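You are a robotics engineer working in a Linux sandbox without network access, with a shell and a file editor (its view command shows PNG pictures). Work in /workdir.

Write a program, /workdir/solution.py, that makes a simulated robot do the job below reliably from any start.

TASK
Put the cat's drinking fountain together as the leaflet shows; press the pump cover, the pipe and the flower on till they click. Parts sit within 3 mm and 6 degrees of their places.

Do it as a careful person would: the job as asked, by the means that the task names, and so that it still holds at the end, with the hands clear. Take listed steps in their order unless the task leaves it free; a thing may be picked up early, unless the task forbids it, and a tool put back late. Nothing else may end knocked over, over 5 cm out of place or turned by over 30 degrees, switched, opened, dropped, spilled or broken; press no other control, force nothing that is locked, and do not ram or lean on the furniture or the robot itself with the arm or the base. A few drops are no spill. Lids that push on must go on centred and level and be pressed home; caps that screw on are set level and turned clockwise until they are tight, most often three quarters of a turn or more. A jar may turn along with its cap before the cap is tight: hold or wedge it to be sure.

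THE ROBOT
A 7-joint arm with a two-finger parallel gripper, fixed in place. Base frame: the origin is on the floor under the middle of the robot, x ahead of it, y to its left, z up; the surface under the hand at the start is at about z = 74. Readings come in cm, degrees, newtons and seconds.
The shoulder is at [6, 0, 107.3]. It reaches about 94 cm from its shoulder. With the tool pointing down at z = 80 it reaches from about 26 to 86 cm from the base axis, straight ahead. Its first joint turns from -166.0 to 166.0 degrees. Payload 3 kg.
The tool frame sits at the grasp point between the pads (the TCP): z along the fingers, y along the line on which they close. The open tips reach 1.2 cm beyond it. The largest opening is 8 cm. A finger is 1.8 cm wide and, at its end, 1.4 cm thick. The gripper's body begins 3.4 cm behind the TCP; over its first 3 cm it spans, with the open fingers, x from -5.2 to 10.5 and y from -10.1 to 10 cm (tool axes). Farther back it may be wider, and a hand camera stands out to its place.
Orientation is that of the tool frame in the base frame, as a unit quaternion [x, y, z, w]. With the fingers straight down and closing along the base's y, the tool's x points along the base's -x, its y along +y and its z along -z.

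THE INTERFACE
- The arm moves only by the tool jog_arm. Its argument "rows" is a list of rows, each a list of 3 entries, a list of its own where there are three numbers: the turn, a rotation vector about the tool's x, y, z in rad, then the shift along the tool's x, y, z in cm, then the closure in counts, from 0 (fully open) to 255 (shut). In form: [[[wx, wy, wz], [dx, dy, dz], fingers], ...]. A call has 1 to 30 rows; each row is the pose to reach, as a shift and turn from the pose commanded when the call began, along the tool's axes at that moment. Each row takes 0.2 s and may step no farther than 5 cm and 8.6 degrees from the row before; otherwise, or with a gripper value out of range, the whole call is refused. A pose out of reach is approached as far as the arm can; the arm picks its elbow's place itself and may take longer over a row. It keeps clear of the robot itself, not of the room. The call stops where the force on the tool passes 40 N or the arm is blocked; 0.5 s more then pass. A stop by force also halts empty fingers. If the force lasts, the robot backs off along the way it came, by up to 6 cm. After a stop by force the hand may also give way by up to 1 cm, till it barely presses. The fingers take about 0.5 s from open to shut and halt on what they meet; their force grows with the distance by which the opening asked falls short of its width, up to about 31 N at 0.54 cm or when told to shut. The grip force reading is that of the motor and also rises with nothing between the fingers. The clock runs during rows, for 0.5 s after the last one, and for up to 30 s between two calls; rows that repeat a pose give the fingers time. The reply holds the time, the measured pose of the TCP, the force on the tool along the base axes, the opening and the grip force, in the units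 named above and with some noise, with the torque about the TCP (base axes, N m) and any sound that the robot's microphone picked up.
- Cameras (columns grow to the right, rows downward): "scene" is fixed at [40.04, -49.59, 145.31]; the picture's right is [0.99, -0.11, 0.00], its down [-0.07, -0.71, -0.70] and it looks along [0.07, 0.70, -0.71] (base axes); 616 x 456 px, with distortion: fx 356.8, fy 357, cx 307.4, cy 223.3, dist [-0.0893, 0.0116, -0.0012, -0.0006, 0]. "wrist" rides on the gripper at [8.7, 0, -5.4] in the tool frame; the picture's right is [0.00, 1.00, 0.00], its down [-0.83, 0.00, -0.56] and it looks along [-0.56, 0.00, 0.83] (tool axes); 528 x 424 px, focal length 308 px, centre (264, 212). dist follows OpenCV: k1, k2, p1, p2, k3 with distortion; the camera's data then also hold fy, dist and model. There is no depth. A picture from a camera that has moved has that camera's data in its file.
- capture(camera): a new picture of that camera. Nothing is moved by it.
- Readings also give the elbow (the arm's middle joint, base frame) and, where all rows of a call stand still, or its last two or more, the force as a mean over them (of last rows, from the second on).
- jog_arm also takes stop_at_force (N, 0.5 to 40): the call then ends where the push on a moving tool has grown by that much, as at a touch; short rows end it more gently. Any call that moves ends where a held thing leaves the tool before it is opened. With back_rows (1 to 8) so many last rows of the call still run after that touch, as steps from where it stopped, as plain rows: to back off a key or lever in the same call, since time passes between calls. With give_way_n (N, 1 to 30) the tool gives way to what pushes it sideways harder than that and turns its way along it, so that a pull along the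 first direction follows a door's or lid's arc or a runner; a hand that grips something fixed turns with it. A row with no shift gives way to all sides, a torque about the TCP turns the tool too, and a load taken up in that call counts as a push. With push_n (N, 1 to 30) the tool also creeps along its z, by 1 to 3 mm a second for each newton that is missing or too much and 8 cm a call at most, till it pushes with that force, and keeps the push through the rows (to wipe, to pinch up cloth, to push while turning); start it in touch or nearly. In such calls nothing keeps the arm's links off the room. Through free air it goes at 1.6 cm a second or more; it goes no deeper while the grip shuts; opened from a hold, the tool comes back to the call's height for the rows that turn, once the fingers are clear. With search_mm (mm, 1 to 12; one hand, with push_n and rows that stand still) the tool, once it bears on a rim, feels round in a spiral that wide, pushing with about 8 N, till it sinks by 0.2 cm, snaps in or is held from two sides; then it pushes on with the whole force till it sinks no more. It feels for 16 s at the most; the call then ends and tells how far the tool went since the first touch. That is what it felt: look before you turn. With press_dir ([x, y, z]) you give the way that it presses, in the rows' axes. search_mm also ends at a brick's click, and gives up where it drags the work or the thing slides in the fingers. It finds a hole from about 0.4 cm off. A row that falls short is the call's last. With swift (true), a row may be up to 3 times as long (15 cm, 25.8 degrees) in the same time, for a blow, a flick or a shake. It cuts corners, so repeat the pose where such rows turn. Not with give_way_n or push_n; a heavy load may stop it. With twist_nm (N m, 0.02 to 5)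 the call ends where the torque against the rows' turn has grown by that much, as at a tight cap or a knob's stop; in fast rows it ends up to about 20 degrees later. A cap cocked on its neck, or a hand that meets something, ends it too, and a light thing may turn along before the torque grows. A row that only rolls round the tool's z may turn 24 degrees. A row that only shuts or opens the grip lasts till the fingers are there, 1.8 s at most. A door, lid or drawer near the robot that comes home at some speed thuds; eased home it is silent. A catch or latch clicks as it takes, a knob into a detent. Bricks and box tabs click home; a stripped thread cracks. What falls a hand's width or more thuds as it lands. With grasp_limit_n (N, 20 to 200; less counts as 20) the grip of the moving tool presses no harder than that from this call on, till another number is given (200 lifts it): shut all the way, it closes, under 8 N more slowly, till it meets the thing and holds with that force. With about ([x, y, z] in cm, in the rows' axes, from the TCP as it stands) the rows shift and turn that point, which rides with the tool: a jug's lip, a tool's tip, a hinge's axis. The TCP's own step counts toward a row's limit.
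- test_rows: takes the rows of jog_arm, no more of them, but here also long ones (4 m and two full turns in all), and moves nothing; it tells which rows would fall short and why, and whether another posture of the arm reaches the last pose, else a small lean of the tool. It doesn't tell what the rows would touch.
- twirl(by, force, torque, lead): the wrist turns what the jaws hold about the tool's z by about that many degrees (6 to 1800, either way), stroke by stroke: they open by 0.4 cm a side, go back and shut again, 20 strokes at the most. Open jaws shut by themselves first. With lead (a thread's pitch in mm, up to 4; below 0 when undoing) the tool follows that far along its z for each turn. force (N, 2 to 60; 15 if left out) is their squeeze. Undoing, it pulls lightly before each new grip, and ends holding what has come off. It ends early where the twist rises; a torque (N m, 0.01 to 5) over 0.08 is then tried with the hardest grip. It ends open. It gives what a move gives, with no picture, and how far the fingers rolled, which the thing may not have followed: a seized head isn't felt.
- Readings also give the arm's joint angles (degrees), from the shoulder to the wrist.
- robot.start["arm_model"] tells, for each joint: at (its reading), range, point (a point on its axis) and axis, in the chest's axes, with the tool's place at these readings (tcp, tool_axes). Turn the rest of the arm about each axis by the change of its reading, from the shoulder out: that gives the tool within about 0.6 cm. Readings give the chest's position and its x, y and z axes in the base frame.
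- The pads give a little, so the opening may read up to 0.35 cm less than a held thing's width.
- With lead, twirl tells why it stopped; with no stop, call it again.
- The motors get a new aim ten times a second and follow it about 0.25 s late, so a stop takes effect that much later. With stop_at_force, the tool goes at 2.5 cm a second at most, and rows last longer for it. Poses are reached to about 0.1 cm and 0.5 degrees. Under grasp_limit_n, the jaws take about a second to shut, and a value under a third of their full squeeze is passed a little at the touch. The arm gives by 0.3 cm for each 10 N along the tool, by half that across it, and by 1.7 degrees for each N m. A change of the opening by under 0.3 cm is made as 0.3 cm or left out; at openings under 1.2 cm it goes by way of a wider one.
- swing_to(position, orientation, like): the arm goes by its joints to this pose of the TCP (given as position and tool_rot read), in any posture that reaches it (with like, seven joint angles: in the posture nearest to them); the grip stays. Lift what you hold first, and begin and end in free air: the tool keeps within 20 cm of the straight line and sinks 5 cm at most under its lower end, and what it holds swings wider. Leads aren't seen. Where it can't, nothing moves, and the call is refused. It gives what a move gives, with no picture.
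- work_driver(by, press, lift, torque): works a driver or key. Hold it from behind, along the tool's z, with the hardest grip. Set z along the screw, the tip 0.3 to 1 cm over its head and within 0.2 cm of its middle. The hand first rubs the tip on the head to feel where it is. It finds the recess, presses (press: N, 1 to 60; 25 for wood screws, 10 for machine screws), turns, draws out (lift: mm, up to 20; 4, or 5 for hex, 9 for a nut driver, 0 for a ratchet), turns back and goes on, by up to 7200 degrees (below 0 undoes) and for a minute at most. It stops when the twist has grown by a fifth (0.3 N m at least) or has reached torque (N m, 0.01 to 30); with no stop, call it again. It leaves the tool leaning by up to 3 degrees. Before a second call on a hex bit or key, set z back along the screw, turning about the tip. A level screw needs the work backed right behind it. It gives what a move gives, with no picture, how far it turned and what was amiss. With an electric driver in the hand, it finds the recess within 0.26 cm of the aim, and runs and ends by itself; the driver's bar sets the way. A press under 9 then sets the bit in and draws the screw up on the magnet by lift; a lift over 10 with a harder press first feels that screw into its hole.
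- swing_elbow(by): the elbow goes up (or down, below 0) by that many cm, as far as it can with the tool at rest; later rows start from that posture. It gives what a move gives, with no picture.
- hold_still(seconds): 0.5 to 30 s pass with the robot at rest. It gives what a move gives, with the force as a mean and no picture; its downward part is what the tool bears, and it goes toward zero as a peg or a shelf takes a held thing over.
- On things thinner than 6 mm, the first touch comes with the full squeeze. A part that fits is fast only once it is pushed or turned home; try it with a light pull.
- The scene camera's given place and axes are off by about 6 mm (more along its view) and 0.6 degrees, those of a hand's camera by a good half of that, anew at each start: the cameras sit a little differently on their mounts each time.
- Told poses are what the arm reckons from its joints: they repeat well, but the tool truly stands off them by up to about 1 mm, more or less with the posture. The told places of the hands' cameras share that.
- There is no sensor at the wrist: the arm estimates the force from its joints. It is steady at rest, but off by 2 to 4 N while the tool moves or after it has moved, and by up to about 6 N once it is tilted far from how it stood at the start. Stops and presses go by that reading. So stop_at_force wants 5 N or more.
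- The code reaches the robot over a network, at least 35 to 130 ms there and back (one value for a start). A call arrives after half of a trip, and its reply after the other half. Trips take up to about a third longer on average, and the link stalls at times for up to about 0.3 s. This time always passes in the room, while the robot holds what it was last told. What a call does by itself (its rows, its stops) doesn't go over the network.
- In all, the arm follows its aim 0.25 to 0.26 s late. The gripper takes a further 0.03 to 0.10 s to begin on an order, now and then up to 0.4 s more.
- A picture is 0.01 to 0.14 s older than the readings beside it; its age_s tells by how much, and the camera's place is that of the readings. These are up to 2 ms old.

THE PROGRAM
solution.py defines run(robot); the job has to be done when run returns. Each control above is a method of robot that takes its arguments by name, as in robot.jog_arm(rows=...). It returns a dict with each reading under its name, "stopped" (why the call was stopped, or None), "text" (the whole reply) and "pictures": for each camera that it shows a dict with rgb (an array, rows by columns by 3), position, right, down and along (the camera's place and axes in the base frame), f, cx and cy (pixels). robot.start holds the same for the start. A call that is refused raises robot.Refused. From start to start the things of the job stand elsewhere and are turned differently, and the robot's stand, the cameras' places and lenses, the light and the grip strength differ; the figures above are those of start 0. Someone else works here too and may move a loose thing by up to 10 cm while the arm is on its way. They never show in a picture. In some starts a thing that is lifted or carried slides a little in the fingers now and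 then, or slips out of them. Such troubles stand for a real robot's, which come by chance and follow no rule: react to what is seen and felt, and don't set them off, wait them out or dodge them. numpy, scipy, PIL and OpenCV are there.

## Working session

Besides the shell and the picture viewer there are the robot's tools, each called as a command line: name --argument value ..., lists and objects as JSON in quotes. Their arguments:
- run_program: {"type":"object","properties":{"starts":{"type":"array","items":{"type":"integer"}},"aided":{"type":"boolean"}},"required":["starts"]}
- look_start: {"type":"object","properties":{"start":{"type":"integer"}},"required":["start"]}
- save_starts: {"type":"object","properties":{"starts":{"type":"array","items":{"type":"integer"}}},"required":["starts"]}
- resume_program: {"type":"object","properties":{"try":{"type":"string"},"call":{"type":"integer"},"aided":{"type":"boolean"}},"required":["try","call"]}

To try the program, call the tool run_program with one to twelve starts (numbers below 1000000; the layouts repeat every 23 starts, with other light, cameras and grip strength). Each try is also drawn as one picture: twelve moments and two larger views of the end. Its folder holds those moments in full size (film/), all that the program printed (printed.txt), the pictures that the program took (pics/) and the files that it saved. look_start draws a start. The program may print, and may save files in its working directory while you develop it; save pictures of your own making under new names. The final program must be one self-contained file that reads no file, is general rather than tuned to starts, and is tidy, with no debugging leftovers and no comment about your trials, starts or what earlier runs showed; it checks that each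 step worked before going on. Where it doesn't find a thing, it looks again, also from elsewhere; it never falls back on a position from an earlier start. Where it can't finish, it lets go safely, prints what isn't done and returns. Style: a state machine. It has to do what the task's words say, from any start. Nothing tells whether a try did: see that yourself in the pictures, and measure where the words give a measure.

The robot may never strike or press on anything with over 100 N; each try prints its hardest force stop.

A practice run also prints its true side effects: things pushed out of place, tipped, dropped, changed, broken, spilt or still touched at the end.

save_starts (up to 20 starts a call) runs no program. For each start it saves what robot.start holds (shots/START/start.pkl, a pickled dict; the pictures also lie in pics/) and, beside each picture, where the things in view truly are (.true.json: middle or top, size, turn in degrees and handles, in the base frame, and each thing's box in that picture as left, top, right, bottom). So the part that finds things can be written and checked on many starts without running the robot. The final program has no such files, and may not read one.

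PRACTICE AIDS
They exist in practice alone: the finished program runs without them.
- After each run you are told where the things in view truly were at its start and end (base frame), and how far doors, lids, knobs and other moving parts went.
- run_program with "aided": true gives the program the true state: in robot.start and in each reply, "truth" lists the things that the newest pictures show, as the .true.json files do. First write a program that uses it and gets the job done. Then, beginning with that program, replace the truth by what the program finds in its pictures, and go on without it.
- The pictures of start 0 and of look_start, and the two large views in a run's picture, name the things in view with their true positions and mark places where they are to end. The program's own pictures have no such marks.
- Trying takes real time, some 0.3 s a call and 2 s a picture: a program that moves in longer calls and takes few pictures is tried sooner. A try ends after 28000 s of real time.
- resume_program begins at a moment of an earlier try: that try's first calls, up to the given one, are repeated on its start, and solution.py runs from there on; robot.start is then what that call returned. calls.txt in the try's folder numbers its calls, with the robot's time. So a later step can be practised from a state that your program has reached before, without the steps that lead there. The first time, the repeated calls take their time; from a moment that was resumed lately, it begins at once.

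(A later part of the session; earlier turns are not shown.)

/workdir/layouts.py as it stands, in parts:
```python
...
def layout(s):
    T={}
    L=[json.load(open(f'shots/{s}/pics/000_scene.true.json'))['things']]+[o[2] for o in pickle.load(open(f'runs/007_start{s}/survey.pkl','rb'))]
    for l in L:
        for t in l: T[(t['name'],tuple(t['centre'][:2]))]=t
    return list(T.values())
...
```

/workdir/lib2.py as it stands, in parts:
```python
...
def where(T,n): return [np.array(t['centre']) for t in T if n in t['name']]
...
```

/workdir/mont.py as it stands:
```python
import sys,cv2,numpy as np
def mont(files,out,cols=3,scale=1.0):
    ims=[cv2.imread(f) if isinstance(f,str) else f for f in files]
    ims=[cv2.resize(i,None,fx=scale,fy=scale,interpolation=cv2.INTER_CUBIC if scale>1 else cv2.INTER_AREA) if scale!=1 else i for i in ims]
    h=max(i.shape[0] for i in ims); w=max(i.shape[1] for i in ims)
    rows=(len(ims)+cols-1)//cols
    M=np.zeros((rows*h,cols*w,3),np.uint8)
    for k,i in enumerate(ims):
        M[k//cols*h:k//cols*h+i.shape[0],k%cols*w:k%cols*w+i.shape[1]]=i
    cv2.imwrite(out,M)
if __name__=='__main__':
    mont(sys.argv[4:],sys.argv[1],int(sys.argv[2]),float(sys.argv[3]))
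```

```bash
cd /workdir; cat > src/a_model.py <<'EOF'
"""Assembles the cat fountain: pump, impeller, cover, foam ring, pipe, tray, filters, dish, flower.

Lengths are in cm, angles in degrees, forces in N. A part's pose is the middle of its foot and
its rotation; every measure of a part counts from that foot.
"""
from dataclasses import dataclass, field, replace
from functools import cached_property

import cv2
import numpy as np
from scipy.ndimage import map_coordinates
from scipy.optimize import least_squares
from scipy.spatial.transform import Rotation as Rot

TABLE = 74.0
SHOULDER = np.array([6.0, 0.0, 107.3])
UP = np.array([0.0, 0.0, 1.0])


# ---------------------------------------------------------------- geometry

def turn(axis, degrees):
    return Rot.from_euler(axis, degrees, degrees=True)


def heading(degrees):
    a = np.radians(degrees)
    return np.stack([np.cos(a), np.sin(a), 0 * a], -1)


def azimuth(point):
    return float(np.degrees(np.arctan2(point[1] - SHOULDER[1], point[0] - SHOULDER[0])))


def radius(point):
    return apart(point, SHOULDER)


def apart(a, b):
    return float(np.hypot(a[0] - b[0], a[1] - b[1]))


def at_height(point, z):
    return np.array([point[0], point[1], z], float)


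def wrap(degrees, period=360.0):
    return (degrees + period / 2) % period - period / 2


def circle(r, z, count, centre=(0.0, 0.0)):
    return r * heading(np.arange(count) * 360.0 / count) + [centre[0], centre[1], z]


@dataclass(frozen=True)
class Pose:
    p: np.ndarray
    rot: Rot = field(default_factory=Rot.identity)

    def __mul__(self, other):
        return Pose(self.apply(other.p), self.rot * other.rot)

    def apply(self, points):
        return np.asarray(points, float) @ self.rot.as_matrix().T + self.p

    def local(self, points):
        return (np.asarray(points, float) - self.p) @ self.rot.as_matrix()

    def inv(self):
        return Pose(self.local(np.zeros(3)), self.rot.inv())

    @property
    def axis(self):
        return self.rot.apply(UP)

    @property
    def tilt(self):
        return float(np.degrees(np.arccos(np.clip(self.axis[2], -1, 1))))

    @property
    def yaw(self):
        x = self.rot.apply([1.0, 0.0, 0.0])
        return float(np.degrees(np.arctan2(x[1], x[0])))


@dataclass(frozen=True)
class Tube:
    outer: float
    inner: float
    low: float
    high: float

    def distance(self, points):
        r = np.hypot(points[..., 0], points[..., 1])
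        across = np.maximum(r - self.outer, self.inner - r) if self.inner else r - self.outer
        along = np.maximum(self.low - points[..., 2], points[..., 2] - self.high)
        return outside(np.stack([across, along], -1))

    def hides(self, points, eye, skin=0.03):
        ray = eye - points
        rise = np.where(np.abs(ray[:, 2]) < 1e-9, 1e-9, ray[:, 2])
        ends = (np.array([[self.low + skin], [self.high - skin]]) - points[:, 2]) / rise
        first, last = np.maximum(ends.min(0), 0), np.minimum(ends.max(0), 1)
        nearest = -(points[:, :2] * ray[:, :2]).sum(1) / ((ray[:, :2] ** 2).sum(1) + 1e-12)
        r = [np.linalg.norm(points[:, :2] + t[:, None] * ray[:, :2], axis=1)
             for t in (first, last, np.clip(nearest, first, last))]
        return (first < last) & (r[2] < self.outer - skin) & (np.maximum(r[0], r[1]) > self.inner + skin)


@dataclass(frozen=True)
class Box:
    low: tuple
    high: tuple
    rot: Rot = field(default_factory=Rot.identity)

    def distance(self, points):
        points = points @ self.rot.as_matrix()
        return outside(np.maximum(self.low - points, points - self.high))

    def hides(self, points, eye, skin=0.03):
        start, ray = points @ self.rot.as_matrix(), (eye - points) @ self.rot.as_matrix()
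        ray = np.where(np.abs(ray) < 1e-9, 1e-9, ray)
        a, b = (np.add(self.low, skin) - start) / ray, (np.subtract(self.high, skin) - start) / ray
        return np.maximum(np.minimum(a, b).max(1), 0) < np.minimum(np.maximum(a, b).min(1), 1)

    def edges(self, spacing):
        """Points along the twelve edges and the edges' directions."""
        points, ways = [], []
        for i in range(3):
            j, k = (i + 1) % 3, (i + 2) % 3
            count = max(1, round((self.high[i] - self.low[i]) / spacing))
            for a in (self.low[j], self.high[j]):
                for b in (self.low[k], self.high[k]):
                    line = np.empty((count, 3))
                    line[:, i] = self.low[i] + (np.arange(count) + 0.5) / count * (self.high[i] - self.low[i])
                    line[:, j], line[:, k] = a, b
                    points.append(line)
                    ways.append(np.tile(np.eye(3)[i], (count, 1)))
        return self.rot.apply(np.vstack(points)), self.rot.apply(np.vstack(ways))


def outside(excess):
    """Signed distance to a solid, from how far a point lies beyond each pair of its faces."""
    return np.linalg.norm(np.maximum(excess, 0), axis=-1) + np.minimum(excess.max(-1), 0)


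# ---------------------------------------------------------------- what the things look like

@dataclass(frozen=True)
class Shape:
    solids: tuple        # Tubes and Boxes that make up the thing
    rims: tuple = ()     # (r, z): circles that show as edges
    walls: tuple = ()    # (r, low, high): round walls whose outline shows
    blades: tuple = ()   # Boxes whose edges show
    dots: tuple = ()     # printed holes, as points
    period: float = 0.0  # the turn after which it looks the same; 0 for a round thing
    patches: tuple = ()  # (r, z, arc facing the camera, colour, lightness against the table or None)
    surround: tuple = ()  # (r, z near, z far): the outline round which the table shows


VANES = tuple(Box((-1.05, -0.08, 2.2), (1.05, 0.08, 3.2), turn('z', a)) for a in (0, 60, 120))
WELL_OFFSET = 4.5
CARD = Box((-21.0, 0.0, -0.2), (21.0, 29.7, 0.0), turn('x', 63.1))

SHAPES = {
    'basin': Shape(
        (Tube(8.9, 8.35, 0, 7.8), Tube(8.9, 0, 0, 0.6), Tube(8.9, 7.8, 0, 5.6), Tube(2.3, 1.9, 0.6, 1.4)),
        rims=((8.9, 7.8), (8.35, 7.8), (8.9, 0.0)), walls=((8.9, 0, 7.8),),
        patches=((8.6, 7.8, 360, 'blue', None), (5.0, 7.8, 360, 'blue', None), (8.9, 3.0, 140, 'blue', None)),
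        surround=(9.6, 0, 7.8)),
    'pump': Shape(
        (Tube(1.78, 0.7, 0, 2.8), Tube(1.2, 0.7, 2.8, 3.1)),
        rims=((1.78, 2.8), (1.72, 0.0), (0.68, 3.1)), walls=((1.78, 0.5, 2.8),),
        patches=((1.4, 2.8, 360, 'plain', -0.7), (0.4, 3.1, 360, 'plain', -1.5), (1.7, 0.8, 120, 'plain', -0.8)),
        surround=(2.2, 0, 2.9)),
    'impeller': Shape(
        (Tube(0.65, 0, 0, 1.9), Tube(0.28, 0, 1.9, 3.2)) + VANES,
        rims=((0.65, 0.0),), walls=((0.65, 0, 1.9),), blades=VANES, period=60.0,
        patches=((0.3, 3.0, 360, 'yellow', None), (0.6, 2.8, 360, 'yellow', None), (0.3, 0.4, 120, 'any', -0.8)),
        surround=(1.45, 0.3, 3.0)),
    'cover': Shape(
        (Tube(1.8, 0, 0, 1.9), Tube(0.5, 0, 1.9, 3.1)),
        rims=((1.8, 1.9), (1.8, 0.0), (0.27, 3.1)), walls=((1.8, 0, 1.9),),
        patches=((1.4, 1.9, 360, 'plain', 0.1), (0.8, 1.9, 360, 'plain', 0.1), (1.7, 0.6, 120, 'plain', -0.15)),
        surround=(2.2, 0, 2.0)),
    'ring': Shape(
        (Tube(2.72, 1.88, 0, 2.2),),
        rims=((2.72, 2.12), (1.86, 2.12), (2.72, 0.0), (1.88, 0.0)), walls=((2.72, 0, 2.1),),
        patches=((2.3, 2.2, 360, 'blue', None), (2.6, 0.8, 120, 'blue', None)),
        surround=(3.1, 0, 2.2)),
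    'pipe': Shape(
        (Tube(0.8, 0.53, 0, 6.2),),
        rims=((0.8, 6.2), (0.53, 6.2), (0.8, 0.0)), walls=((0.8, 0, 6.2),),
        patches=((0.4, 0.8, 120, 'plain', 0.3), (0.4, 2.5, 120, 'plain', 0.45), (0.4, 4.4, 120, 'plain', 0.45)),
        surround=(1.2, 0, 6.2)),
    'tray': Shape(
        (Tube(8.27, 7.85, 0, 1.2), Tube(8.27, 0.85, 0, 0.35), Tube(1.38, 0.85, 0, 2.0)),
        rims=((8.27, 1.2), (8.27, 0.0), (0.85, 2.0)), period=180.0,
        dots=(circle(7.0, 0.35, 24), circle(1.2, 0.35, 8, (WELL_OFFSET, 0)), circle(1.2, 0.35, 8, (-WELL_OFFSET, 0))),
        patches=((7.8, 1.2, 360, 'plain', 0.5), (5.5, 0.4, 360, 'plain', 0.55), (2.5, 0.4, 360, 'plain', 0.55)),
        surround=(8.65, 0, 1.2)),
    'filter': Shape(
        (Tube(2.16, 0, 0, 1.5),),
        rims=((2.16, 1.48), (2.14, 0.0)), walls=((2.16, 0, 1.5),),
        patches=((1.75, 1.5, 360, 'plain', -0.2), (1.1, 1.5, 360, 'plain', -0.1), (2.1, 0.6, 120, 'plain', -0.85)),
        surround=(2.55, 0, 1.5)),
    'dish': Shape(
        (Tube(8.9, 0.9, 0.5, 0.9), Tube(8.9, 8.5, 0.5, 1.4), Tube(1.5, 0.9, 0, 2.8)),
        rims=((8.9, 1.4), (0.9, 2.8)), period=18.0, dots=(circle(7.4, 0.9, 20),),
        patches=((8.4, 1.0, 360, 'plain', None), (5.5, 0.9, 360, 'plain', None), (3.0, 0.9, 360, 'plain', None)),
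        surround=(9.4, 0.4, 1.4)),
    'flower': Shape(
        (Tube(1.2, 0.83, 0, 1.3), Tube(2.55, 0, 1.3, 1.7), Tube(1.15, 0, 1.7, 2.1), Tube(0.9, 0, 2.1, 2.4)),
        rims=((0.26, 2.4), (1.15, 1.7), (1.15, 2.08)),
        patches=((0.7, 2.3, 360, 'yellow', None), (1.8, 1.7, 360, 'plain', 0.55)),
        surround=(2.9, 1.0, 1.7)),
    'stand': Shape((Box((-6.0, -2.5, 0.0), (6.0, 2.5, 0.6)), Box((-5.2, -1.6, 0.0), (5.2, 1.6, 2.2)))),
    'leaflet': Shape((CARD, Box((-14.0, 7.0, 0.0), (14.0, 19.3, 13.0))), blades=(CARD,), period=360.0),
}
STAND_TOP = 0.6
EOF
cat > src/b_vision.py <<'EOF'


# ---------------------------------------------------------------- pictures

HUES = {'plain': (0.0, 0.0), 'blue': (-0.36, 0.22), 'yellow': (0.22, -0.95), 'green': (-0.2, -0.22)}


def log_colour(rgb):
    """Lightness and two colour ratios, none of which a change of exposure distorts."""
    v = np.log(cv2.GaussianBlur(rgb.astype(np.float32), (0, 0), 0.7) + 8)
    return np.dstack([v.mean(2), v[..., 0] - v[..., 1], v[..., 2] - v[..., 1]])


def pick(image, uv):
    """Values of an image at points; outside of it they are NaN."""
    flat = uv.reshape(-1, 2)
    return map_coordinates(image, [flat[:, 1], flat[:, 0]], order=1, cval=np.nan).reshape(uv.shape[:-1])


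def finger_solids(gap):
    """Both fingers in the tool frame."""
    half = gap / 2
    return tuple(Box(*np.sort([[-width, side * (half + near), top], [width, side * (half + far), tip]], 0))
                 for side in (-1, 1)
                 for width, near, far, top, tip in ((1.0, -0.1, 1.5, -1.2, 1.3), (1.15, 0.2, 2.7, -3.6, -1.0)))


@dataclass
class View:
    """A picture of the wrist camera, with the poses of the camera and the tool."""
    rgb: np.ndarray
    camera: Pose
    focal: float
    centre: np.ndarray
    tool: Pose
    gap: float
    white: np.ndarray = None
    table_hue: np.ndarray = None

    def project(self, points):
        q = self.camera.local(points)
        return q[..., :2] / np.maximum(q[..., 2:], 1e-3) * self.focal + self.centre

    def on_level(self, uv, z):
        rays = self.camera.rot.apply(np.c_[(uv - self.centre) / self.focal, np.ones(len(uv))])
        return self.camera.p + rays * ((z - self.camera.p[2]) / np.minimum(rays[:, 2], -1e-3))[:, None]

    def inside(self, uv, border=0):
        return np.all((uv >= border) & (uv <= np.subtract(self.rgb.shape[1::-1], 1 + border)), -1)

    def shows(self, points, blockers=(), border=3):
        """Which points lie in the picture, hidden neither by a finger nor by a (solids, pose) blocker."""
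        seen = self.inside(self.project(points), border)
        for solids, pose in [(finger_solids(self.gap), self.tool), *blockers]:
            local, eye = pose.local(points), pose.local(self.camera.p)
            for solid in solids:
                seen &= ~solid.hides(local, eye)
        return seen

    @cached_property
    def colours(self):
        """For each colour, how much each pixel is of it; 'light' is the lightness against the table."""
        colour = log_colour(self.rgb)
        hue = colour[..., 1:] - self.white
        far = {name: ((hue - h) ** 2).sum(2) for name, h in {**HUES, 'table': self.table_hue}.items()}
        least = np.minimum.reduce(list(far.values()))
        weight = {name: np.exp((least - d) / 0.03) for name, d in far.items()}
        total = sum(weight.values())
        maps = {name: (w / total).astype(np.float32) for name, w in weight.items()}
        wood = maps['table'] > 0.5
        maps['light'] = colour[..., 0] - np.median(colour[..., 0][wood] if wood.mean() > 0.03 else colour[..., 0])
        maps['any'] = np.ones_like(maps['light'])
        maps['ground'] = maps['table'] + maps['green']
        return maps

    @cached_property
    def slopes(self):
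        smooth = cv2.GaussianBlur(self.rgb.astype(np.float32), (0, 0), 0.9)
        level = cv2.GaussianBlur(smooth.mean(2), (0, 0), 3.0)[..., None] + 25
        return [cv2.Sobel(smooth, cv2.CV_32F, dx, 1 - dx, ksize=1) / (2 * level) for dx in (1, 0)]

    def edge_strength(self, uv, normals):
        """Contrast across the given directions; uv is points by samples by 2."""
        uv = uv.astype(np.float32)
        gx, gy = (cv2.remap(g, uv[..., 0], uv[..., 1], cv2.INTER_LINEAR) for g in self.slopes)
        across = gx * normals[:, None, :1] + gy * normals[:, None, 1:]
        along = gy * normals[:, None, :1] - gx * normals[:, None, 1:]
        return np.maximum(np.linalg.norm(across, axis=2) - np.linalg.norm(along, axis=2), 0)

    @cached_property
    def dark_dots(self):
        grey = cv2.cvtColor(self.rgb, cv2.COLOR_RGB2GRAY).astype(np.float32)
        paper = cv2.morphologyEx(grey, cv2.MORPH_CLOSE, cv2.getStructuringElement(cv2.MORPH_ELLIPSE, (25, 25)))
        depth = (paper - grey) / (paper + 1)
        count, labels, stats, _ = cv2.connectedComponentsWithStats((depth > 0.38).astype(np.uint8))
        found = []
        for i in range(1, count):
            x, y, w, h, area = stats[i]
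            whole = x > 1 and y > 1 and x + w < grey.shape[1] - 1 and y + h < grey.shape[0] - 1
            if whole and 3 < area < 480 and area > 0.5 * w * h and max(w, h) < 3 * min(w, h):
                window = np.s_[y - 1:y + h + 1, x - 1:x + w + 1]
                near = cv2.dilate((labels[window] == i).astype(np.uint8), np.ones((3, 3)))
                m = cv2.moments(np.maximum(depth[window] - 0.18, 0) * near)
                found.append([x - 1 + m['m10'] / m['m00'], y - 1 + m['m01'] / m['m00']])
        return np.array(found).reshape(-1, 2)


# ---------------------------------------------------------------- finding things by their colours

def likeness(view, shape, feet):
    """How well an upright thing at each of these places would explain the picture, 0 to 1."""
    away = feet[:, :2] - view.camera.p[:2]
    away = np.degrees(np.arctan2(away[:, 1], away[:, 0]))[:, None]

    def sample(colour, r, z, angles):
        uv = view.project(feet[:, None] + r * heading(away + angles) + np.multiply.outer(z, UP))
        return pick(view.colours[colour], uv)

    score = np.ones(len(feet))
    for r, z, arc, colour, light in shape.patches:
        angles = 180 + arc * ((np.arange(14) + 0.5) / 14 - 0.5)
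        score *= np.nan_to_num(sample(colour, r, z, angles), nan=0.5).mean(1)
        if light is not None:
            seen = np.nan_to_num(sample('light', r, z, angles), nan=light).mean(1)
            score *= 1 / (1 + ((seen - light) / (0.45 + 0.25 * abs(light))) ** 4)
    r, near, far = shape.surround
    angles = np.arange(20) * 18.0
    heights = near + (far - near) * np.clip(0.5 + np.cos(np.radians(angles)), 0, 1)
    return score * np.nan_to_num(sample('ground', r, heights, angles), nan=0.5).mean(1) ** 2


def candidates(view, kind, z):
    """The likeliest places of an upright thing whose foot is at height z, as (score, foot), best first."""
    shape = SHAPES[kind]
    r, height, _, colour, _ = shape.patches[0]
    size = shape.surround[0]
    step = 6 if size > 5 else 2
    mask = cv2.dilate((view.colours[colour] > 0.5).astype(np.uint8), np.ones((5, 5)))
    if kind == 'ring':
        mask = cv2.morphologyEx(mask, cv2.MORPH_CLOSE, np.ones((91, 91)))
    feet = view.on_level(np.argwhere(mask[::step, ::step])[:, ::-1] * float(step), z + height)
    cell = 0.5 if size > 5 else 0.25
    feet = np.unique(np.round(feet[np.hypot(*(feet - SHOULDER)[:, :2].T) < 100, :2] / cell), axis=0) * cell
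    feet = np.c_[feet, np.full(len(feet), z)]
    scores = likeness(view, shape, feet) if len(feet) else np.zeros(0)
    found = []
    while len(found) < 4 and scores.max(initial=0) > 0.08:
        foot = feet[scores.argmax()]
        if view.shows(foot[None] + height * UP)[0]:
            found.append((float(scores.max()), foot))
        scores[np.hypot(*(feet - foot)[:, :2].T) < 1.5 * size] = 0
    return found


# ---------------------------------------------------------------- measuring things by edges and dots

def outline(view, shape, pose, blockers):
    """The edge points of a thing that the picture shows, in the thing's frame, and their normals in the picture."""
    eye = pose.local(view.camera.p)
    spacing = 4 * np.linalg.norm(eye) / view.focal
    points, ways = [], []
    for r, z in shape.rims:
        spokes = circle(1.0, 0.0, int(np.clip(2 * np.pi * r / spacing, 20, 160)))
        points.append(r * spokes + z * UP)
        ways.append(np.cross(UP, spokes))
    for r, low, high in shape.walls:
        if np.hypot(*eye[:2]) > 1.05 * r:
            heights = np.linspace(low, high, int(np.clip((high - low) / spacing, 4, 40)))[1:-1]
            for side in (-1, 1):
                angle = np.degrees(np.arctan2(eye[1], eye[0]) + side * np.arccos(r / np.hypot(*eye[:2])))
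                points.append(r * heading(angle) + heights[:, None] * UP)
                ways.append(np.tile(UP, (len(heights), 1)))
    for blade in shape.blades:
        edge_points, edge_ways = blade.edges(spacing)
        points.append(edge_points)
        ways.append(edge_ways)
    points, ways = np.vstack(points), np.vstack(ways)
    seen = view.shows(pose.apply(points), [(shape.solids, pose), *blockers], border=5)
    points, ways = points[seen], ways[seen]
    along = view.project(pose.apply(points + 0.01 * ways)) - view.project(pose.apply(points))
    along /= np.linalg.norm(along, axis=1, keepdims=True) + 1e-12
    return points, along[:, ::-1] * [1, -1]


def best_shift(view, shape, pose, shifts, blockers):
    """Of the given shifts of a thing, the one that lays its outline on the most edges: (score, pose)."""
    points, normals = outline(view, shape, pose, blockers)
    if len(points) < 8:
        return 0.0, pose
    strength = view.edge_strength(view.project(pose.apply(points)[:, None] + shifts), normals)
    score = (strength / (strength + 0.04)).mean(0)
    return float(score.max()), Pose(pose.p + shifts[score.argmax()], pose.rot)


def edge_matches(view, shape, pose, blockers, reach):
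    """Model points, the edges found beside them, normals and weights."""
    points, normals = outline(view, shape, pose, blockers)
    if not len(points):
        return points, normals, normals, np.zeros(0)
    uv = view.project(pose.apply(points))
    steps = np.arange(-reach - 1, reach + 1.5)
    strength = view.edge_strength(uv[:, None] + steps[:, None] * normals[:, None], normals)
    before, here, after = strength[:, :-2], strength[:, 1:-1], strength[:, 2:]
    peaks = np.where((here >= before) & (here > after), here, 0)
    best = (np.arange(len(uv)), (peaks / (1 + (steps[1:-1] / reach) ** 2)).argmax(1))
    bend = np.minimum(before[best] - 2 * here[best] + after[best], -1e-6)
    offset = steps[1:-1][best[1]] + np.clip((before[best] - after[best]) / (2 * bend), -0.5, 0.5)
    return points, uv + offset[:, None] * normals, normals, peaks[best] ** 2 / (peaks[best] ** 2 + 0.03 ** 2)


def dot_pairs(view, shape, pose, blockers, reach):
    """The model's dots that have a dark dot within reach (cm), those dots, and how many should show."""
    points = np.vstack(shape.dots)
    points = points[view.shows(pose.apply(points + 0.1 * UP), [(shape.solids, pose), *blockers])]
    if not len(points) or not len(view.dark_dots):
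        return points[:0], np.zeros((0, 2)), len(points)
    world = pose.apply(points)
    gaps = np.linalg.norm(view.project(world)[:, None] - view.dark_dots, axis=2)
    near = gaps.min(1) < reach * view.focal / np.linalg.norm(world - view.camera.p, axis=1)
    return points[near], view.dark_dots[gaps.argmin(1)[near]], len(points)


def dot_matches(view, shape, pose, blockers, reach):
    points, found, _ = dot_pairs(view, shape, pose, blockers, reach)
    normals = np.tile(np.eye(2), (len(points), 1))
    return np.repeat(points, 2, 0), np.repeat(found, 2, 0), normals, np.full(len(normals), 12.0)


def align_dots(view, shape, pose, spread):
    """The shift and turn of a thing that lays the most of its dots on dark dots."""
    model = np.vstack(shape.dots)
    eye = pose.local(view.camera.p)
    rays = np.c_[(view.dark_dots - view.centre) / view.focal, np.ones(len(view.dark_dots))]
    rays = (pose.rot.inv() * view.camera.rot).apply(rays).reshape(-1, 3)
    seen = (eye + rays * ((model[0, 2] - eye[2]) / np.minimum(rays[:, 2], -1e-3))[:, None])[:, :2]
    cells = int(2 * spread / 0.15) + 3
    best = (0.0, pose)
    for yaw in np.arange(0, shape.period, 1.0):
        shifts = (seen[:, None] - turn('z', yaw).apply(model)[:, :2]).reshape(-1, 2)
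        votes, xs, ys = np.histogram2d(*shifts.T, cells, [[-0.075 * cells, 0.075 * cells]] * 2)
        votes = cv2.GaussianBlur(votes, (3, 3), 0.9, borderType=cv2.BORDER_CONSTANT)
        i, j = np.unravel_index(votes.argmax(), votes.shape)
        if votes[i, j] > best[0]:
            best = (votes[i, j], pose * Pose(np.array([xs[i] + 0.075, ys[j] + 0.075, 0.0]), turn('z', yaw)))
    return best[1]


FLAT = (1.0, 1.0, 0.001, 0.001)   # how free a fit is: across (twice), in height (cm), in tilt (degrees)
LEVEL = (1.0, 1.0, 1.0, 0.001)
FREE = (1.0, 1.0, 1.0, 20.0)


@dataclass
class Fit:
    pose: Pose
    support: float   # the share of the expected edges or dots that the pictures bear out


def measure(views, kind, guess, freedom=FLAT, spread=0.4, blockers=()):
    """Fits a thing's pose to pictures, from a guess that is off by at most spread across."""
    shape, pose = SHAPES[kind], guess
    if shape.dots:
        pose = align_dots(views[0], shape, guess, spread)
    elif spread:
        steps = np.arange(-spread, spread + 1e-6, max(0.05, spread / 14))
        shifts = np.stack(np.meshgrid(steps, steps, [0.0]), -1).reshape(-1, 3)
        turns = np.arange(0, shape.period, 5.0) if 0 < shape.period < 360 else [0.0]
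        pose = max((best_shift(views[0], shape, Pose(guess.p, guess.rot * turn('z', a)), shifts, blockers)
                    for a in turns), key=lambda found: found[0])[1]
    start = pose
    pivot = np.mean([z for _, z in shape.rims] or [0.0]) * UP
    sigma = np.r_[freedom[:3], np.radians([freedom[3], freedom[3], 20.0 if shape.period else 0.001])]

    def moved(x):
        rot = Rot.from_rotvec([x[3], x[4], 0]) * start.rot * Rot.from_rotvec([0, 0, x[5]])
        return Pose(start.apply(pivot) + x[:3] - rot.apply(pivot), rot)

    def errors(x, matches):
        now = moved(x)
        return np.concatenate([((v.project(now.apply(points)) - found) * normals).sum(1)
                               for v, (points, found, normals, _) in zip(views, matches)])

    x = np.zeros(6)
    for reach in (5, 4, 3, 2, 2):
        if shape.dots:
            matches = [dot_matches(v, shape, pose, blockers, 0.08 * reach) for v in views]
        else:
            matches = [edge_matches(v, shape, pose, blockers, reach) for v in views]
        weights = np.concatenate([m[3] for m in matches])
        if len(weights) < 8:
            return Fit(guess, 0.0)
        slope = np.stack([(errors(x + 1e-4 * e, matches) - errors(x, matches)) / 1e-4 for e in np.eye(6)], 1)
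        for _ in range(3):
            error = errors(x, matches)
            w = weights / (1 + (error / (0.35 * reach)) ** 2)
            x = x - np.linalg.solve(slope.T @ (w[:, None] * slope) + np.diag(sigma ** -2),
                                    slope.T @ (w * error) + x / sigma ** 2)
        pose = moved(x)
    if shape.dots:
        pairs = [dot_pairs(v, shape, pose, blockers, 0.08) for v in views]
        return Fit(pose, sum(len(p[0]) for p in pairs) / max(8, sum(p[2] for p in pairs)))
    return Fit(pose, float(np.mean((np.abs(errors(x, matches)) < 1.3) * weights)))
EOF
cat > off.py <<'EOF'
import pickle,sys,time
exec(open('src/a_model.py').read()+open('src/b_vision.py').read())
from mont import mont
np.set_printoptions(precision=2,suppress=True,linewidth=200)
MOUNT=Pose(np.array([8.63,-0.02,-5.225]),Rot.from_rotvec([-0.468,-0.468,1.52]))
KIND={'spout':'flower'}
def kind(t): n=t['name'].split()[-1]; return KIND.get(n,n)
def mkview(p,white=(0,0),gap=8,hue=(0.3,-0.41),shift=0.5):
    cam=Pose(np.array(p['position']),Rot.from_matrix(np.array([p['right'],p['down'],p['along']]).T))
    return View(p['rgb'],cam,p['f'],np.array([p['cx'],p['cy']])-shift,cam*MOUNT.inv(),gap,np.array(white),np.array(hue))
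def draw(v,items,half=None,sc=1,at=None,gain=1.3):
    im=np.ascontiguousarray(v.rgb[:,:,::-1]); im=(255*(im/255.)**(1/gain)).astype(np.uint8)
    if half:
        u,w=v.project(at); M=np.array([[-sc,0,(u+half)*sc],[0,-sc,(w+half)*sc]],float); size=(int(2*half*sc),)*2
    else: M=np.array([[-sc,0,527*sc],[0,-sc,423*sc]],float); size=(int(528*sc),int(424*sc))
    im=cv2.warpAffine(im,M,size,flags=cv2.INTER_CUBIC)
    for k,pose,*bl in items:
        s=SHAPES[k]; P,_=outline(v,s,pose,bl[0] if bl else ())
        if s.dots: P=np.vstack([P,*s.dots])
        for q in v.project(pose.apply(P))@M[:,:2].T+M[:,2]: cv2.circle(im,tuple(np.round(q*8).astype(int)),8,(0,0,255),-1,cv2.LINE_AA,3)
    return im
EOF
cat > t3.py <<'EOF'
from off import *
from layouts import layout
import collections
R=collections.defaultdict(list); t0=time.time()
for st in range(12):
    T=layout(st); V=[]
    for k,p,tr,pos,q,j in pickle.load(open(f'runs/007_start{st}/survey.pkl','rb'))[:6]:
        white=np.median(log_colour(p['rgb'])[385:400,40:60].reshape(-1,3),0)[1:]; V.append(mkview(p,white))
    for k in ('basin','pump','impeller','cover','ring','pipe','tray','filter','dish','flower'):
        C=sum([candidates(v,k,TABLE+(0.6 if k=='pipe' else 0)) for v in V],[])
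        tt=[t for t in T if kind(t)==k]
        for t in tt:
            good=[(s,apart(f,t['centre'])) for s,f in C if apart(f,t['centre'])<2.0]
            R[k].append(max(good,default=(0,9)))
        bad=[(s,min(T,key=lambda t:apart(f,t['centre'])),f) for s,f in C if all(apart(f,t['centre'])>=2.0 for t in tt)]
        if bad:
            s,t,f=max(bad,key=lambda b:b[0]); R['x'+k].append(f"{s:.2f}{kind(t)[:4]}{apart(f,t['centre']):.0f}")
for k in sorted(R):
    if k[0]!='x': print(k,np.array(R[k])[:,0],'err',np.array(R[k])[:,1].max().round(2)); print('    ',R.get('x'+k))
print(time.time()-t0)
EOF
python t3.py
```

```text
basin [0.1  0.12 0.12 0.13 0.11 0.16 0.21 0.12 0.15 0.09 0.09 0.19] err 1.8
     ['0.12basi3', '0.15basi3', '0.13basi2', '0.08basi3']
cover [0.85 0.83 0.77 0.8  0.33 0.64 0.41 0.76 0.86 0.81 0.84 0.68] err 0.72
     ['0.78filt0', '0.71filt0', '0.74filt1', '0.53filt0', '0.57filt0', '0.44filt0', '0.77filt1', '0.55filt0', '0.75filt0', '0.42filt0', '0.58filt0', '0.38filt0']
dish [0.88 0.85 0.87 0.45 0.83 0.85 0.87 0.78 0.56 0.84 0.85 0.62] err 0.81
     ['0.44tray1', '0.39tray1', '0.41tray1', '0.50tray1', '0.41tray1', '0.43tray1', '0.48tray1', '0.71tray0', '0.76tray0', '0.41tray0', '0.44tray1', '0.60tray0']
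filter [0.74 0.6  0.74 0.64 0.76 0.77 0.76 0.78 0.77 0.42 0.66 0.5  0.75 0.7  0.83 0.82 0.8  0.81 0.77 0.65 0.69 0.72 0.84 0.81] err 0.87
     ['0.39cove0', '0.34cove0', '0.45cove0', '0.17pump0', '0.24cove0', '0.31cove0', '0.27cove0', '0.49cove1', '0.39cove1', '0.33cove1', '0.51cove1', '0.54cove0']
flower [0.92 0.94 0.35 0.79 0.88 0.79 0.86 0.91 0.93 0.91 0.83 0.9 ] err 0.84
     None
impeller [0.98 0.9  0.83 0.97 0.99 0.98 0.92 0.83 0.83 0.31 0.83 0.41] err 1.1
     ['0.30flow2', '0.39flow1', '0.43flow3', '0.13flow2', '0.11flow2', '0.14flow2', '0.18flow2', '0.14flow1']
pipe [0.7  0.74 0.73 0.71 0.76 0.46 0.68 0.75 0.6  0.68 0.73 0.71] err 1.3
     ['0.58flow2', '0.51flow3', '0.58flow2', '0.54cove1', '0.59flow2', '0.55flow2', '0.55flow2', '0.48flow2', '0.56flow2', '0.57flow3', '0.54flow2', '0.60flow2']
pump [0.67 0.55 0.64 0.8  0.36 0.6  0.57 0.69 0.41 0.32 0.6  0.56] err 1.26
     ['0.12ring17', '0.09filt22', '0.12pump19', '0.23cove1', '0.12filt0', '0.09dish34', '0.10tray26', '0.10ring25']
ring [0.91 0.94 0.97 0.91 0.8  0.86 0.9  0.93 0.63 0.97 0.93 0.83] err 0.74
     ['0.12basi12', '0.12cove10', '0.13basi8', '0.13basi12', '0.13basi13', '0.12basi11', '0.12cove8', '0.15cove7', '0.12basi11', '0.14basi9', '0.13basi11', '0.12cove12']
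tray [0.44 0.65 0.73 0.54 0.68 0.88 0.84 0.71 0.32 0.54 0.78 0.32] err 0.92
     ['0.17dish1', '0.21dish1', '0.16dish1', '0.21dish2', '0.20dish1', '0.19dish1', '0.14filt24', '0.17leaf15', '0.15dish4', '0.19leaf17', '0.21dish0', '0.16dish1']
125.73868346214294
```

```bash
cd /workdir; cat > t4.py <<'EOF'
from off import *
ALL=pickle.load(open('allparts.pkl','rb'))
ims=[]
for t,k,p in ALL:
    if (kind(t),k) in (('basin','top4'),('dish','side5'),('dish','near5'),('basin','down4')):
        v=mkview(p,shift=0); ims.append(draw(v,[(kind(t),Pose(at_height(t['centre'],74),turn('z',t['yaw'])))],sc=1.5))
mont(ims,'pics/ov.png',2)
EOF
python t4.py
```

```text
(no output)
```

View /workdir/pics/ov.png

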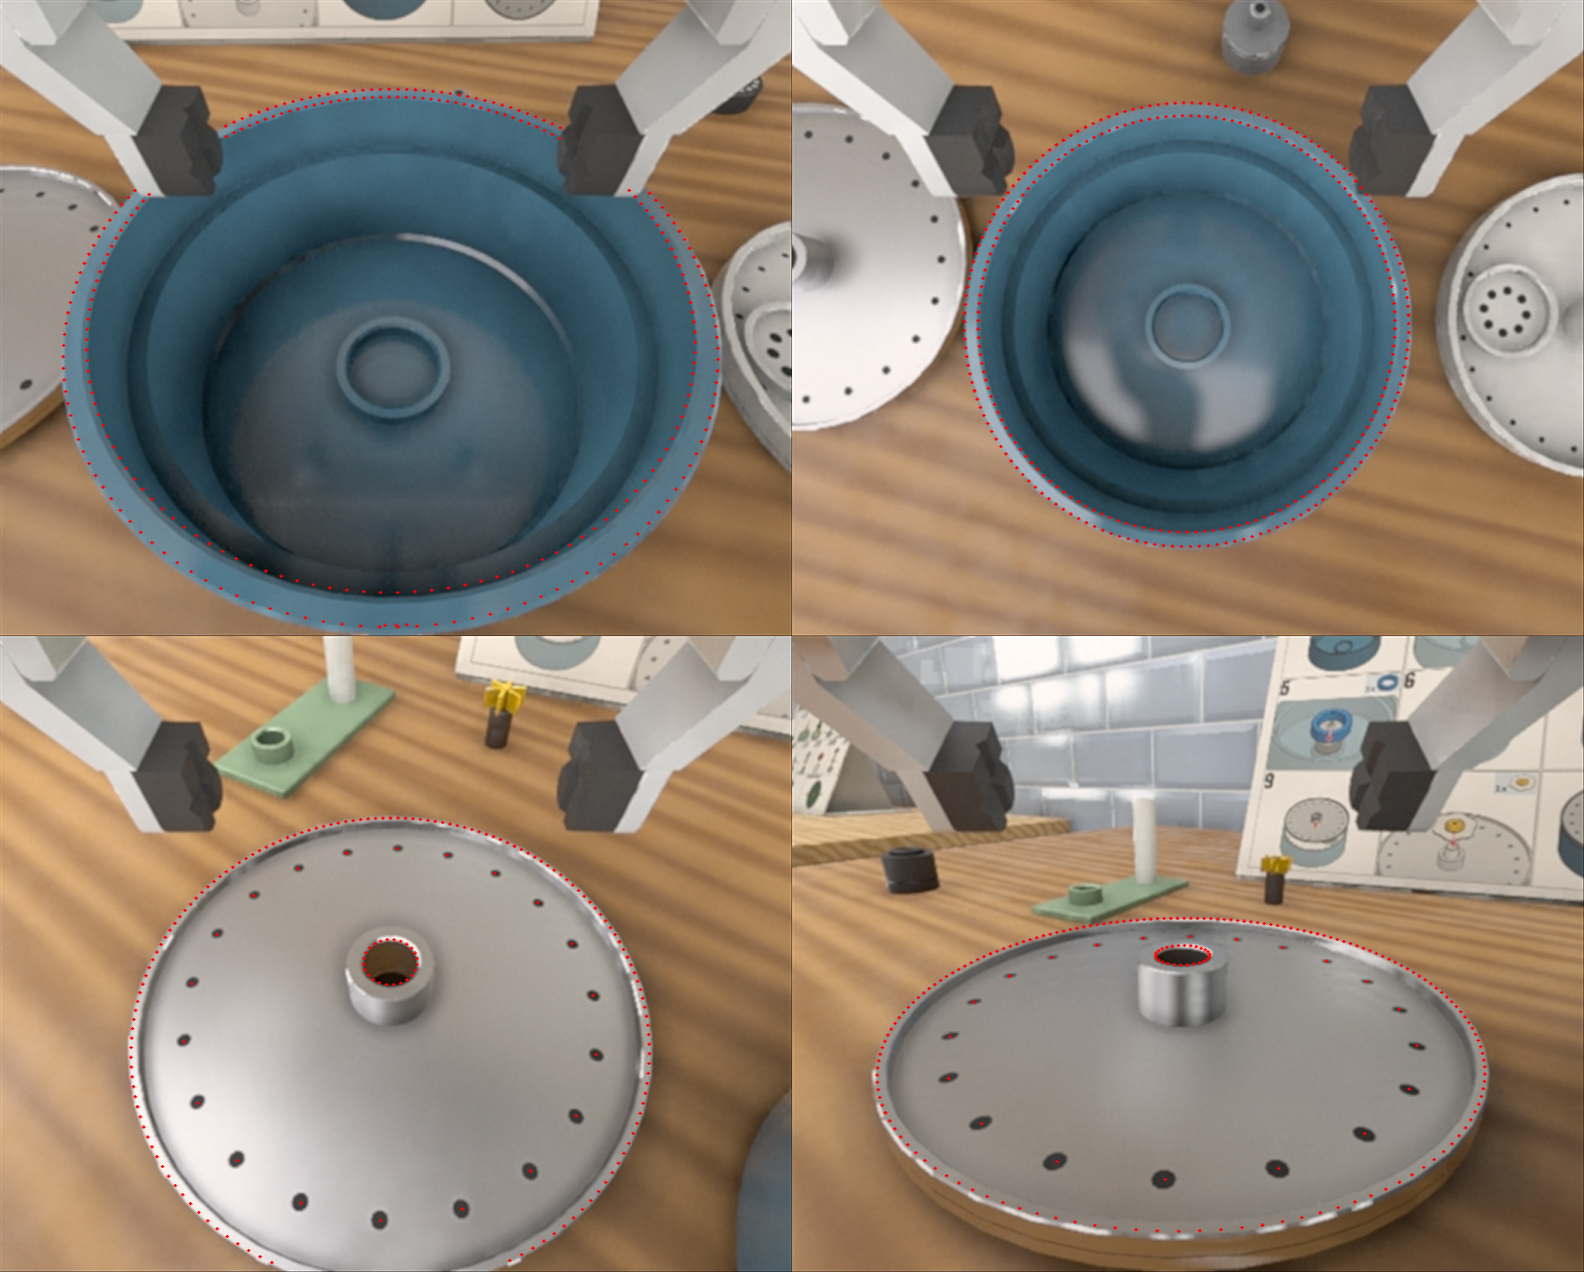

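```bash
cd /workdir; python - <<'EOF'
import re
s=open('src/a_model.py').read()
s=s.replace("""        rims=((8.9, 7.8), (8.35, 7.8), (8.9, 0.0)), walls=((8.9, 0, 7.8),),
        patches=((8.6, 7.8, 360, 'blue', None), (5.0, 7.8, 360, 'blue', None), (8.9, 3.0, 140, 'blue', None)),
        surround=(9.6, 0, 7.8)),""","""        rims=((8.92, 7.78),),
        patches=((8.3, 7.8, 360, 'blue', None), (7.0, 7.8, 360, 'blue', None)),
        surround=(9.9, 0, 7.8)),""")
s=s.replace("rims=((8.9, 1.4), (0.9, 2.8))","rims=((8.9, 1.4),)")
open('src/a_model.py','w').write(s)
s=open('src/b_vision.py').read()
s=s.replace("((1.0, -0.1, 1.5, -1.2, 1.3), (1.15, 0.2, 2.7, -3.6, -1.0))","((1.05, -0.1, 1.6, -1.2, 1.35), (1.15, 0.2, 2.7, -3.6, -1.0))")
open('src/b_vision.py','w').write(s)
EOF
cat > t5.py <<'EOF'
from off import *
from layouts import layout
# leaflet finder
def card_likeness(views, places):
    edge=np.linspace(-20,20,21)
    rise=np.linspace(1,12,6)
    def on_card(x,s): return CARD.rot.apply(np.c_[x,s,0*x])
    paper=np.vstack([on_card(edge,0*edge+1.0),on_card(0*rise-20.3,rise),on_card(0*rise+20.3,rise)])
    around=np.vstack([np.c_[edge,0*edge-1.0,0*edge],on_card(0*rise-22,rise),on_card(0*rise+22,rise)])
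    total=np.zeros(len(places))
    along,back=heading(places[:,2])[:,None],heading(places[:,2]+90)[:,None]
    for pts,sign in ((paper,1),(around,-1)):
        world=np.c_[places[:,:2],np.full(len(places),TABLE)][:,None]+pts[:,:1]*along+pts[:,1:2]*back+pts[:,2:]*UP
        seen=np.array([pick(v.colours['paper'],v.project(world)) for v in views])
        total+=sign*(np.nansum(seen-0.5,0)/np.maximum(np.isfinite(seen).sum(0),1)).mean(1)
    return total
ims=[]
for st in range(12):
    T=layout(st); V=[]
    for k,p,tr,pos,q,j in pickle.load(open(f'runs/007_start{st}/survey.pkl','rb'))[:6]:
        white=np.median(log_colour(p['rgb'])[385:400,40:60].reshape(-1,3),0)[1:]; v=mkview(p,white); V.append(v)
        m=v.colours['plain']*(v.colours['light']>0.25); m[300:,:150]=np.nan; m[300:,378:]=np.nan
        v.colours['paper']=m
    t0=time.time()
    g=np.stack(np.meshgrid(np.arange(58,96,1.5),np.arange(-60,70,3.0),np.arange(-21,22,3.0)),-1).reshape(-1,3)
    P=np.c_[(heading(g[:,1])*g[:,:1]+SHOULDER)[:,:2],g[:,1]-90+g[:,2]]
    s=card_likeness(V,P); b=P[s.argmax()]
    P=b+np.stack(np.meshgrid(np.arange(-3,3.1,0.5),np.arange(-3,3.1,0.5),np.arange(-4,4.1,1)),-1).reshape(-1,3)
    s2=card_likeness(V,P); b=P[s2.argmax()]
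    t=[t for t in T if kind(t)=='leaflet'][0]; tp=np.array(t['centre'])-9.65*heading(t['yaw']+90)
    pose=Pose(at_height(b,TABLE),turn('z',b[2]))
    f=measure(V,'leaflet',pose,spread=0)
    print(st,round(s.max(),2),round(s2.max(),2),pose.local(tp)[:2],round(b[2]-t['yaw'],1),'fit',f.pose.local(tp)[:2],round(f.pose.yaw-t['yaw'],1),round(f.support,2),'r',round(radius(tp)),'off',round(t['yaw']+90-azimuth(tp)),round(time.time()-t0,1))
    if st in (3,8):
        v=min(V,key=lambda v:abs(azimuth(v.tool.p)-azimuth(tp))); ims.append(draw(v,[('leaflet',f.pose)],sc=1.5))
mont(ims,'pics/ov.png',2)
EOF
python t5.py
```

```text
0 0.77 0.79 [-0.07  0.69] 0.0 fit [0.18 0.03] -0.2 0.96 r 78 off -3 0.8
1 0.55 0.71 [-0.78  0.77] 1.0 fit [0.12 0.2 ] -0.7 0.6 r 79 off 0 0.7
2 0.57 0.72 [0.56 0.5 ] -1.0 fit [0.33 0.02] -0.2 0.55 r 78 off 2 0.7
3 0.51 0.57 [-7.95  0.11] 1.0 fit [-8.28 -0.59] -0.4 0.64 r 71 off 0 0.7
4 0.59 0.75 [-0.03  1.22] 0.0 fit [-0.18  0.46] -0.7 0.98 r 81 off 7 0.7
5 0.62 0.78 [0.25 1.01] -1.0 fit [-0.25  0.27] -0.9 0.74 r 79 off 13 0.8
6 0.7 0.75 [0.11 1.22] -1.0 fit [-0.22  0.47] -0.6 0.96 r 81 off 1 0.7
7 0.69 0.75 [0.44 0.15] 0.0 fit [-0.04 -0.64] 0.1 0.93 r 78 off -14 0.7
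8 0.5 0.76 [-0.19 -0.16] 1.0 fit [ 0.14 -0.49] -0.2 0.56 r 67 off -8 0.8
9 0.77 0.82 [-0.07  0.3 ] 1.0 fit [-0.25 -0.05] -0.8 0.8 r 75 off 3 0.8
10 0.58 0.69 [-0.22  0.28] -1.0 fit [ 0.39 -0.29] -0.4 0.88 r 80 off 8 0.7
11 0.69 0.84 [0.12 0.31] 0.0 fit [-0.17 -0.33] 0.2 0.92 r 75 off 14 0.7
```

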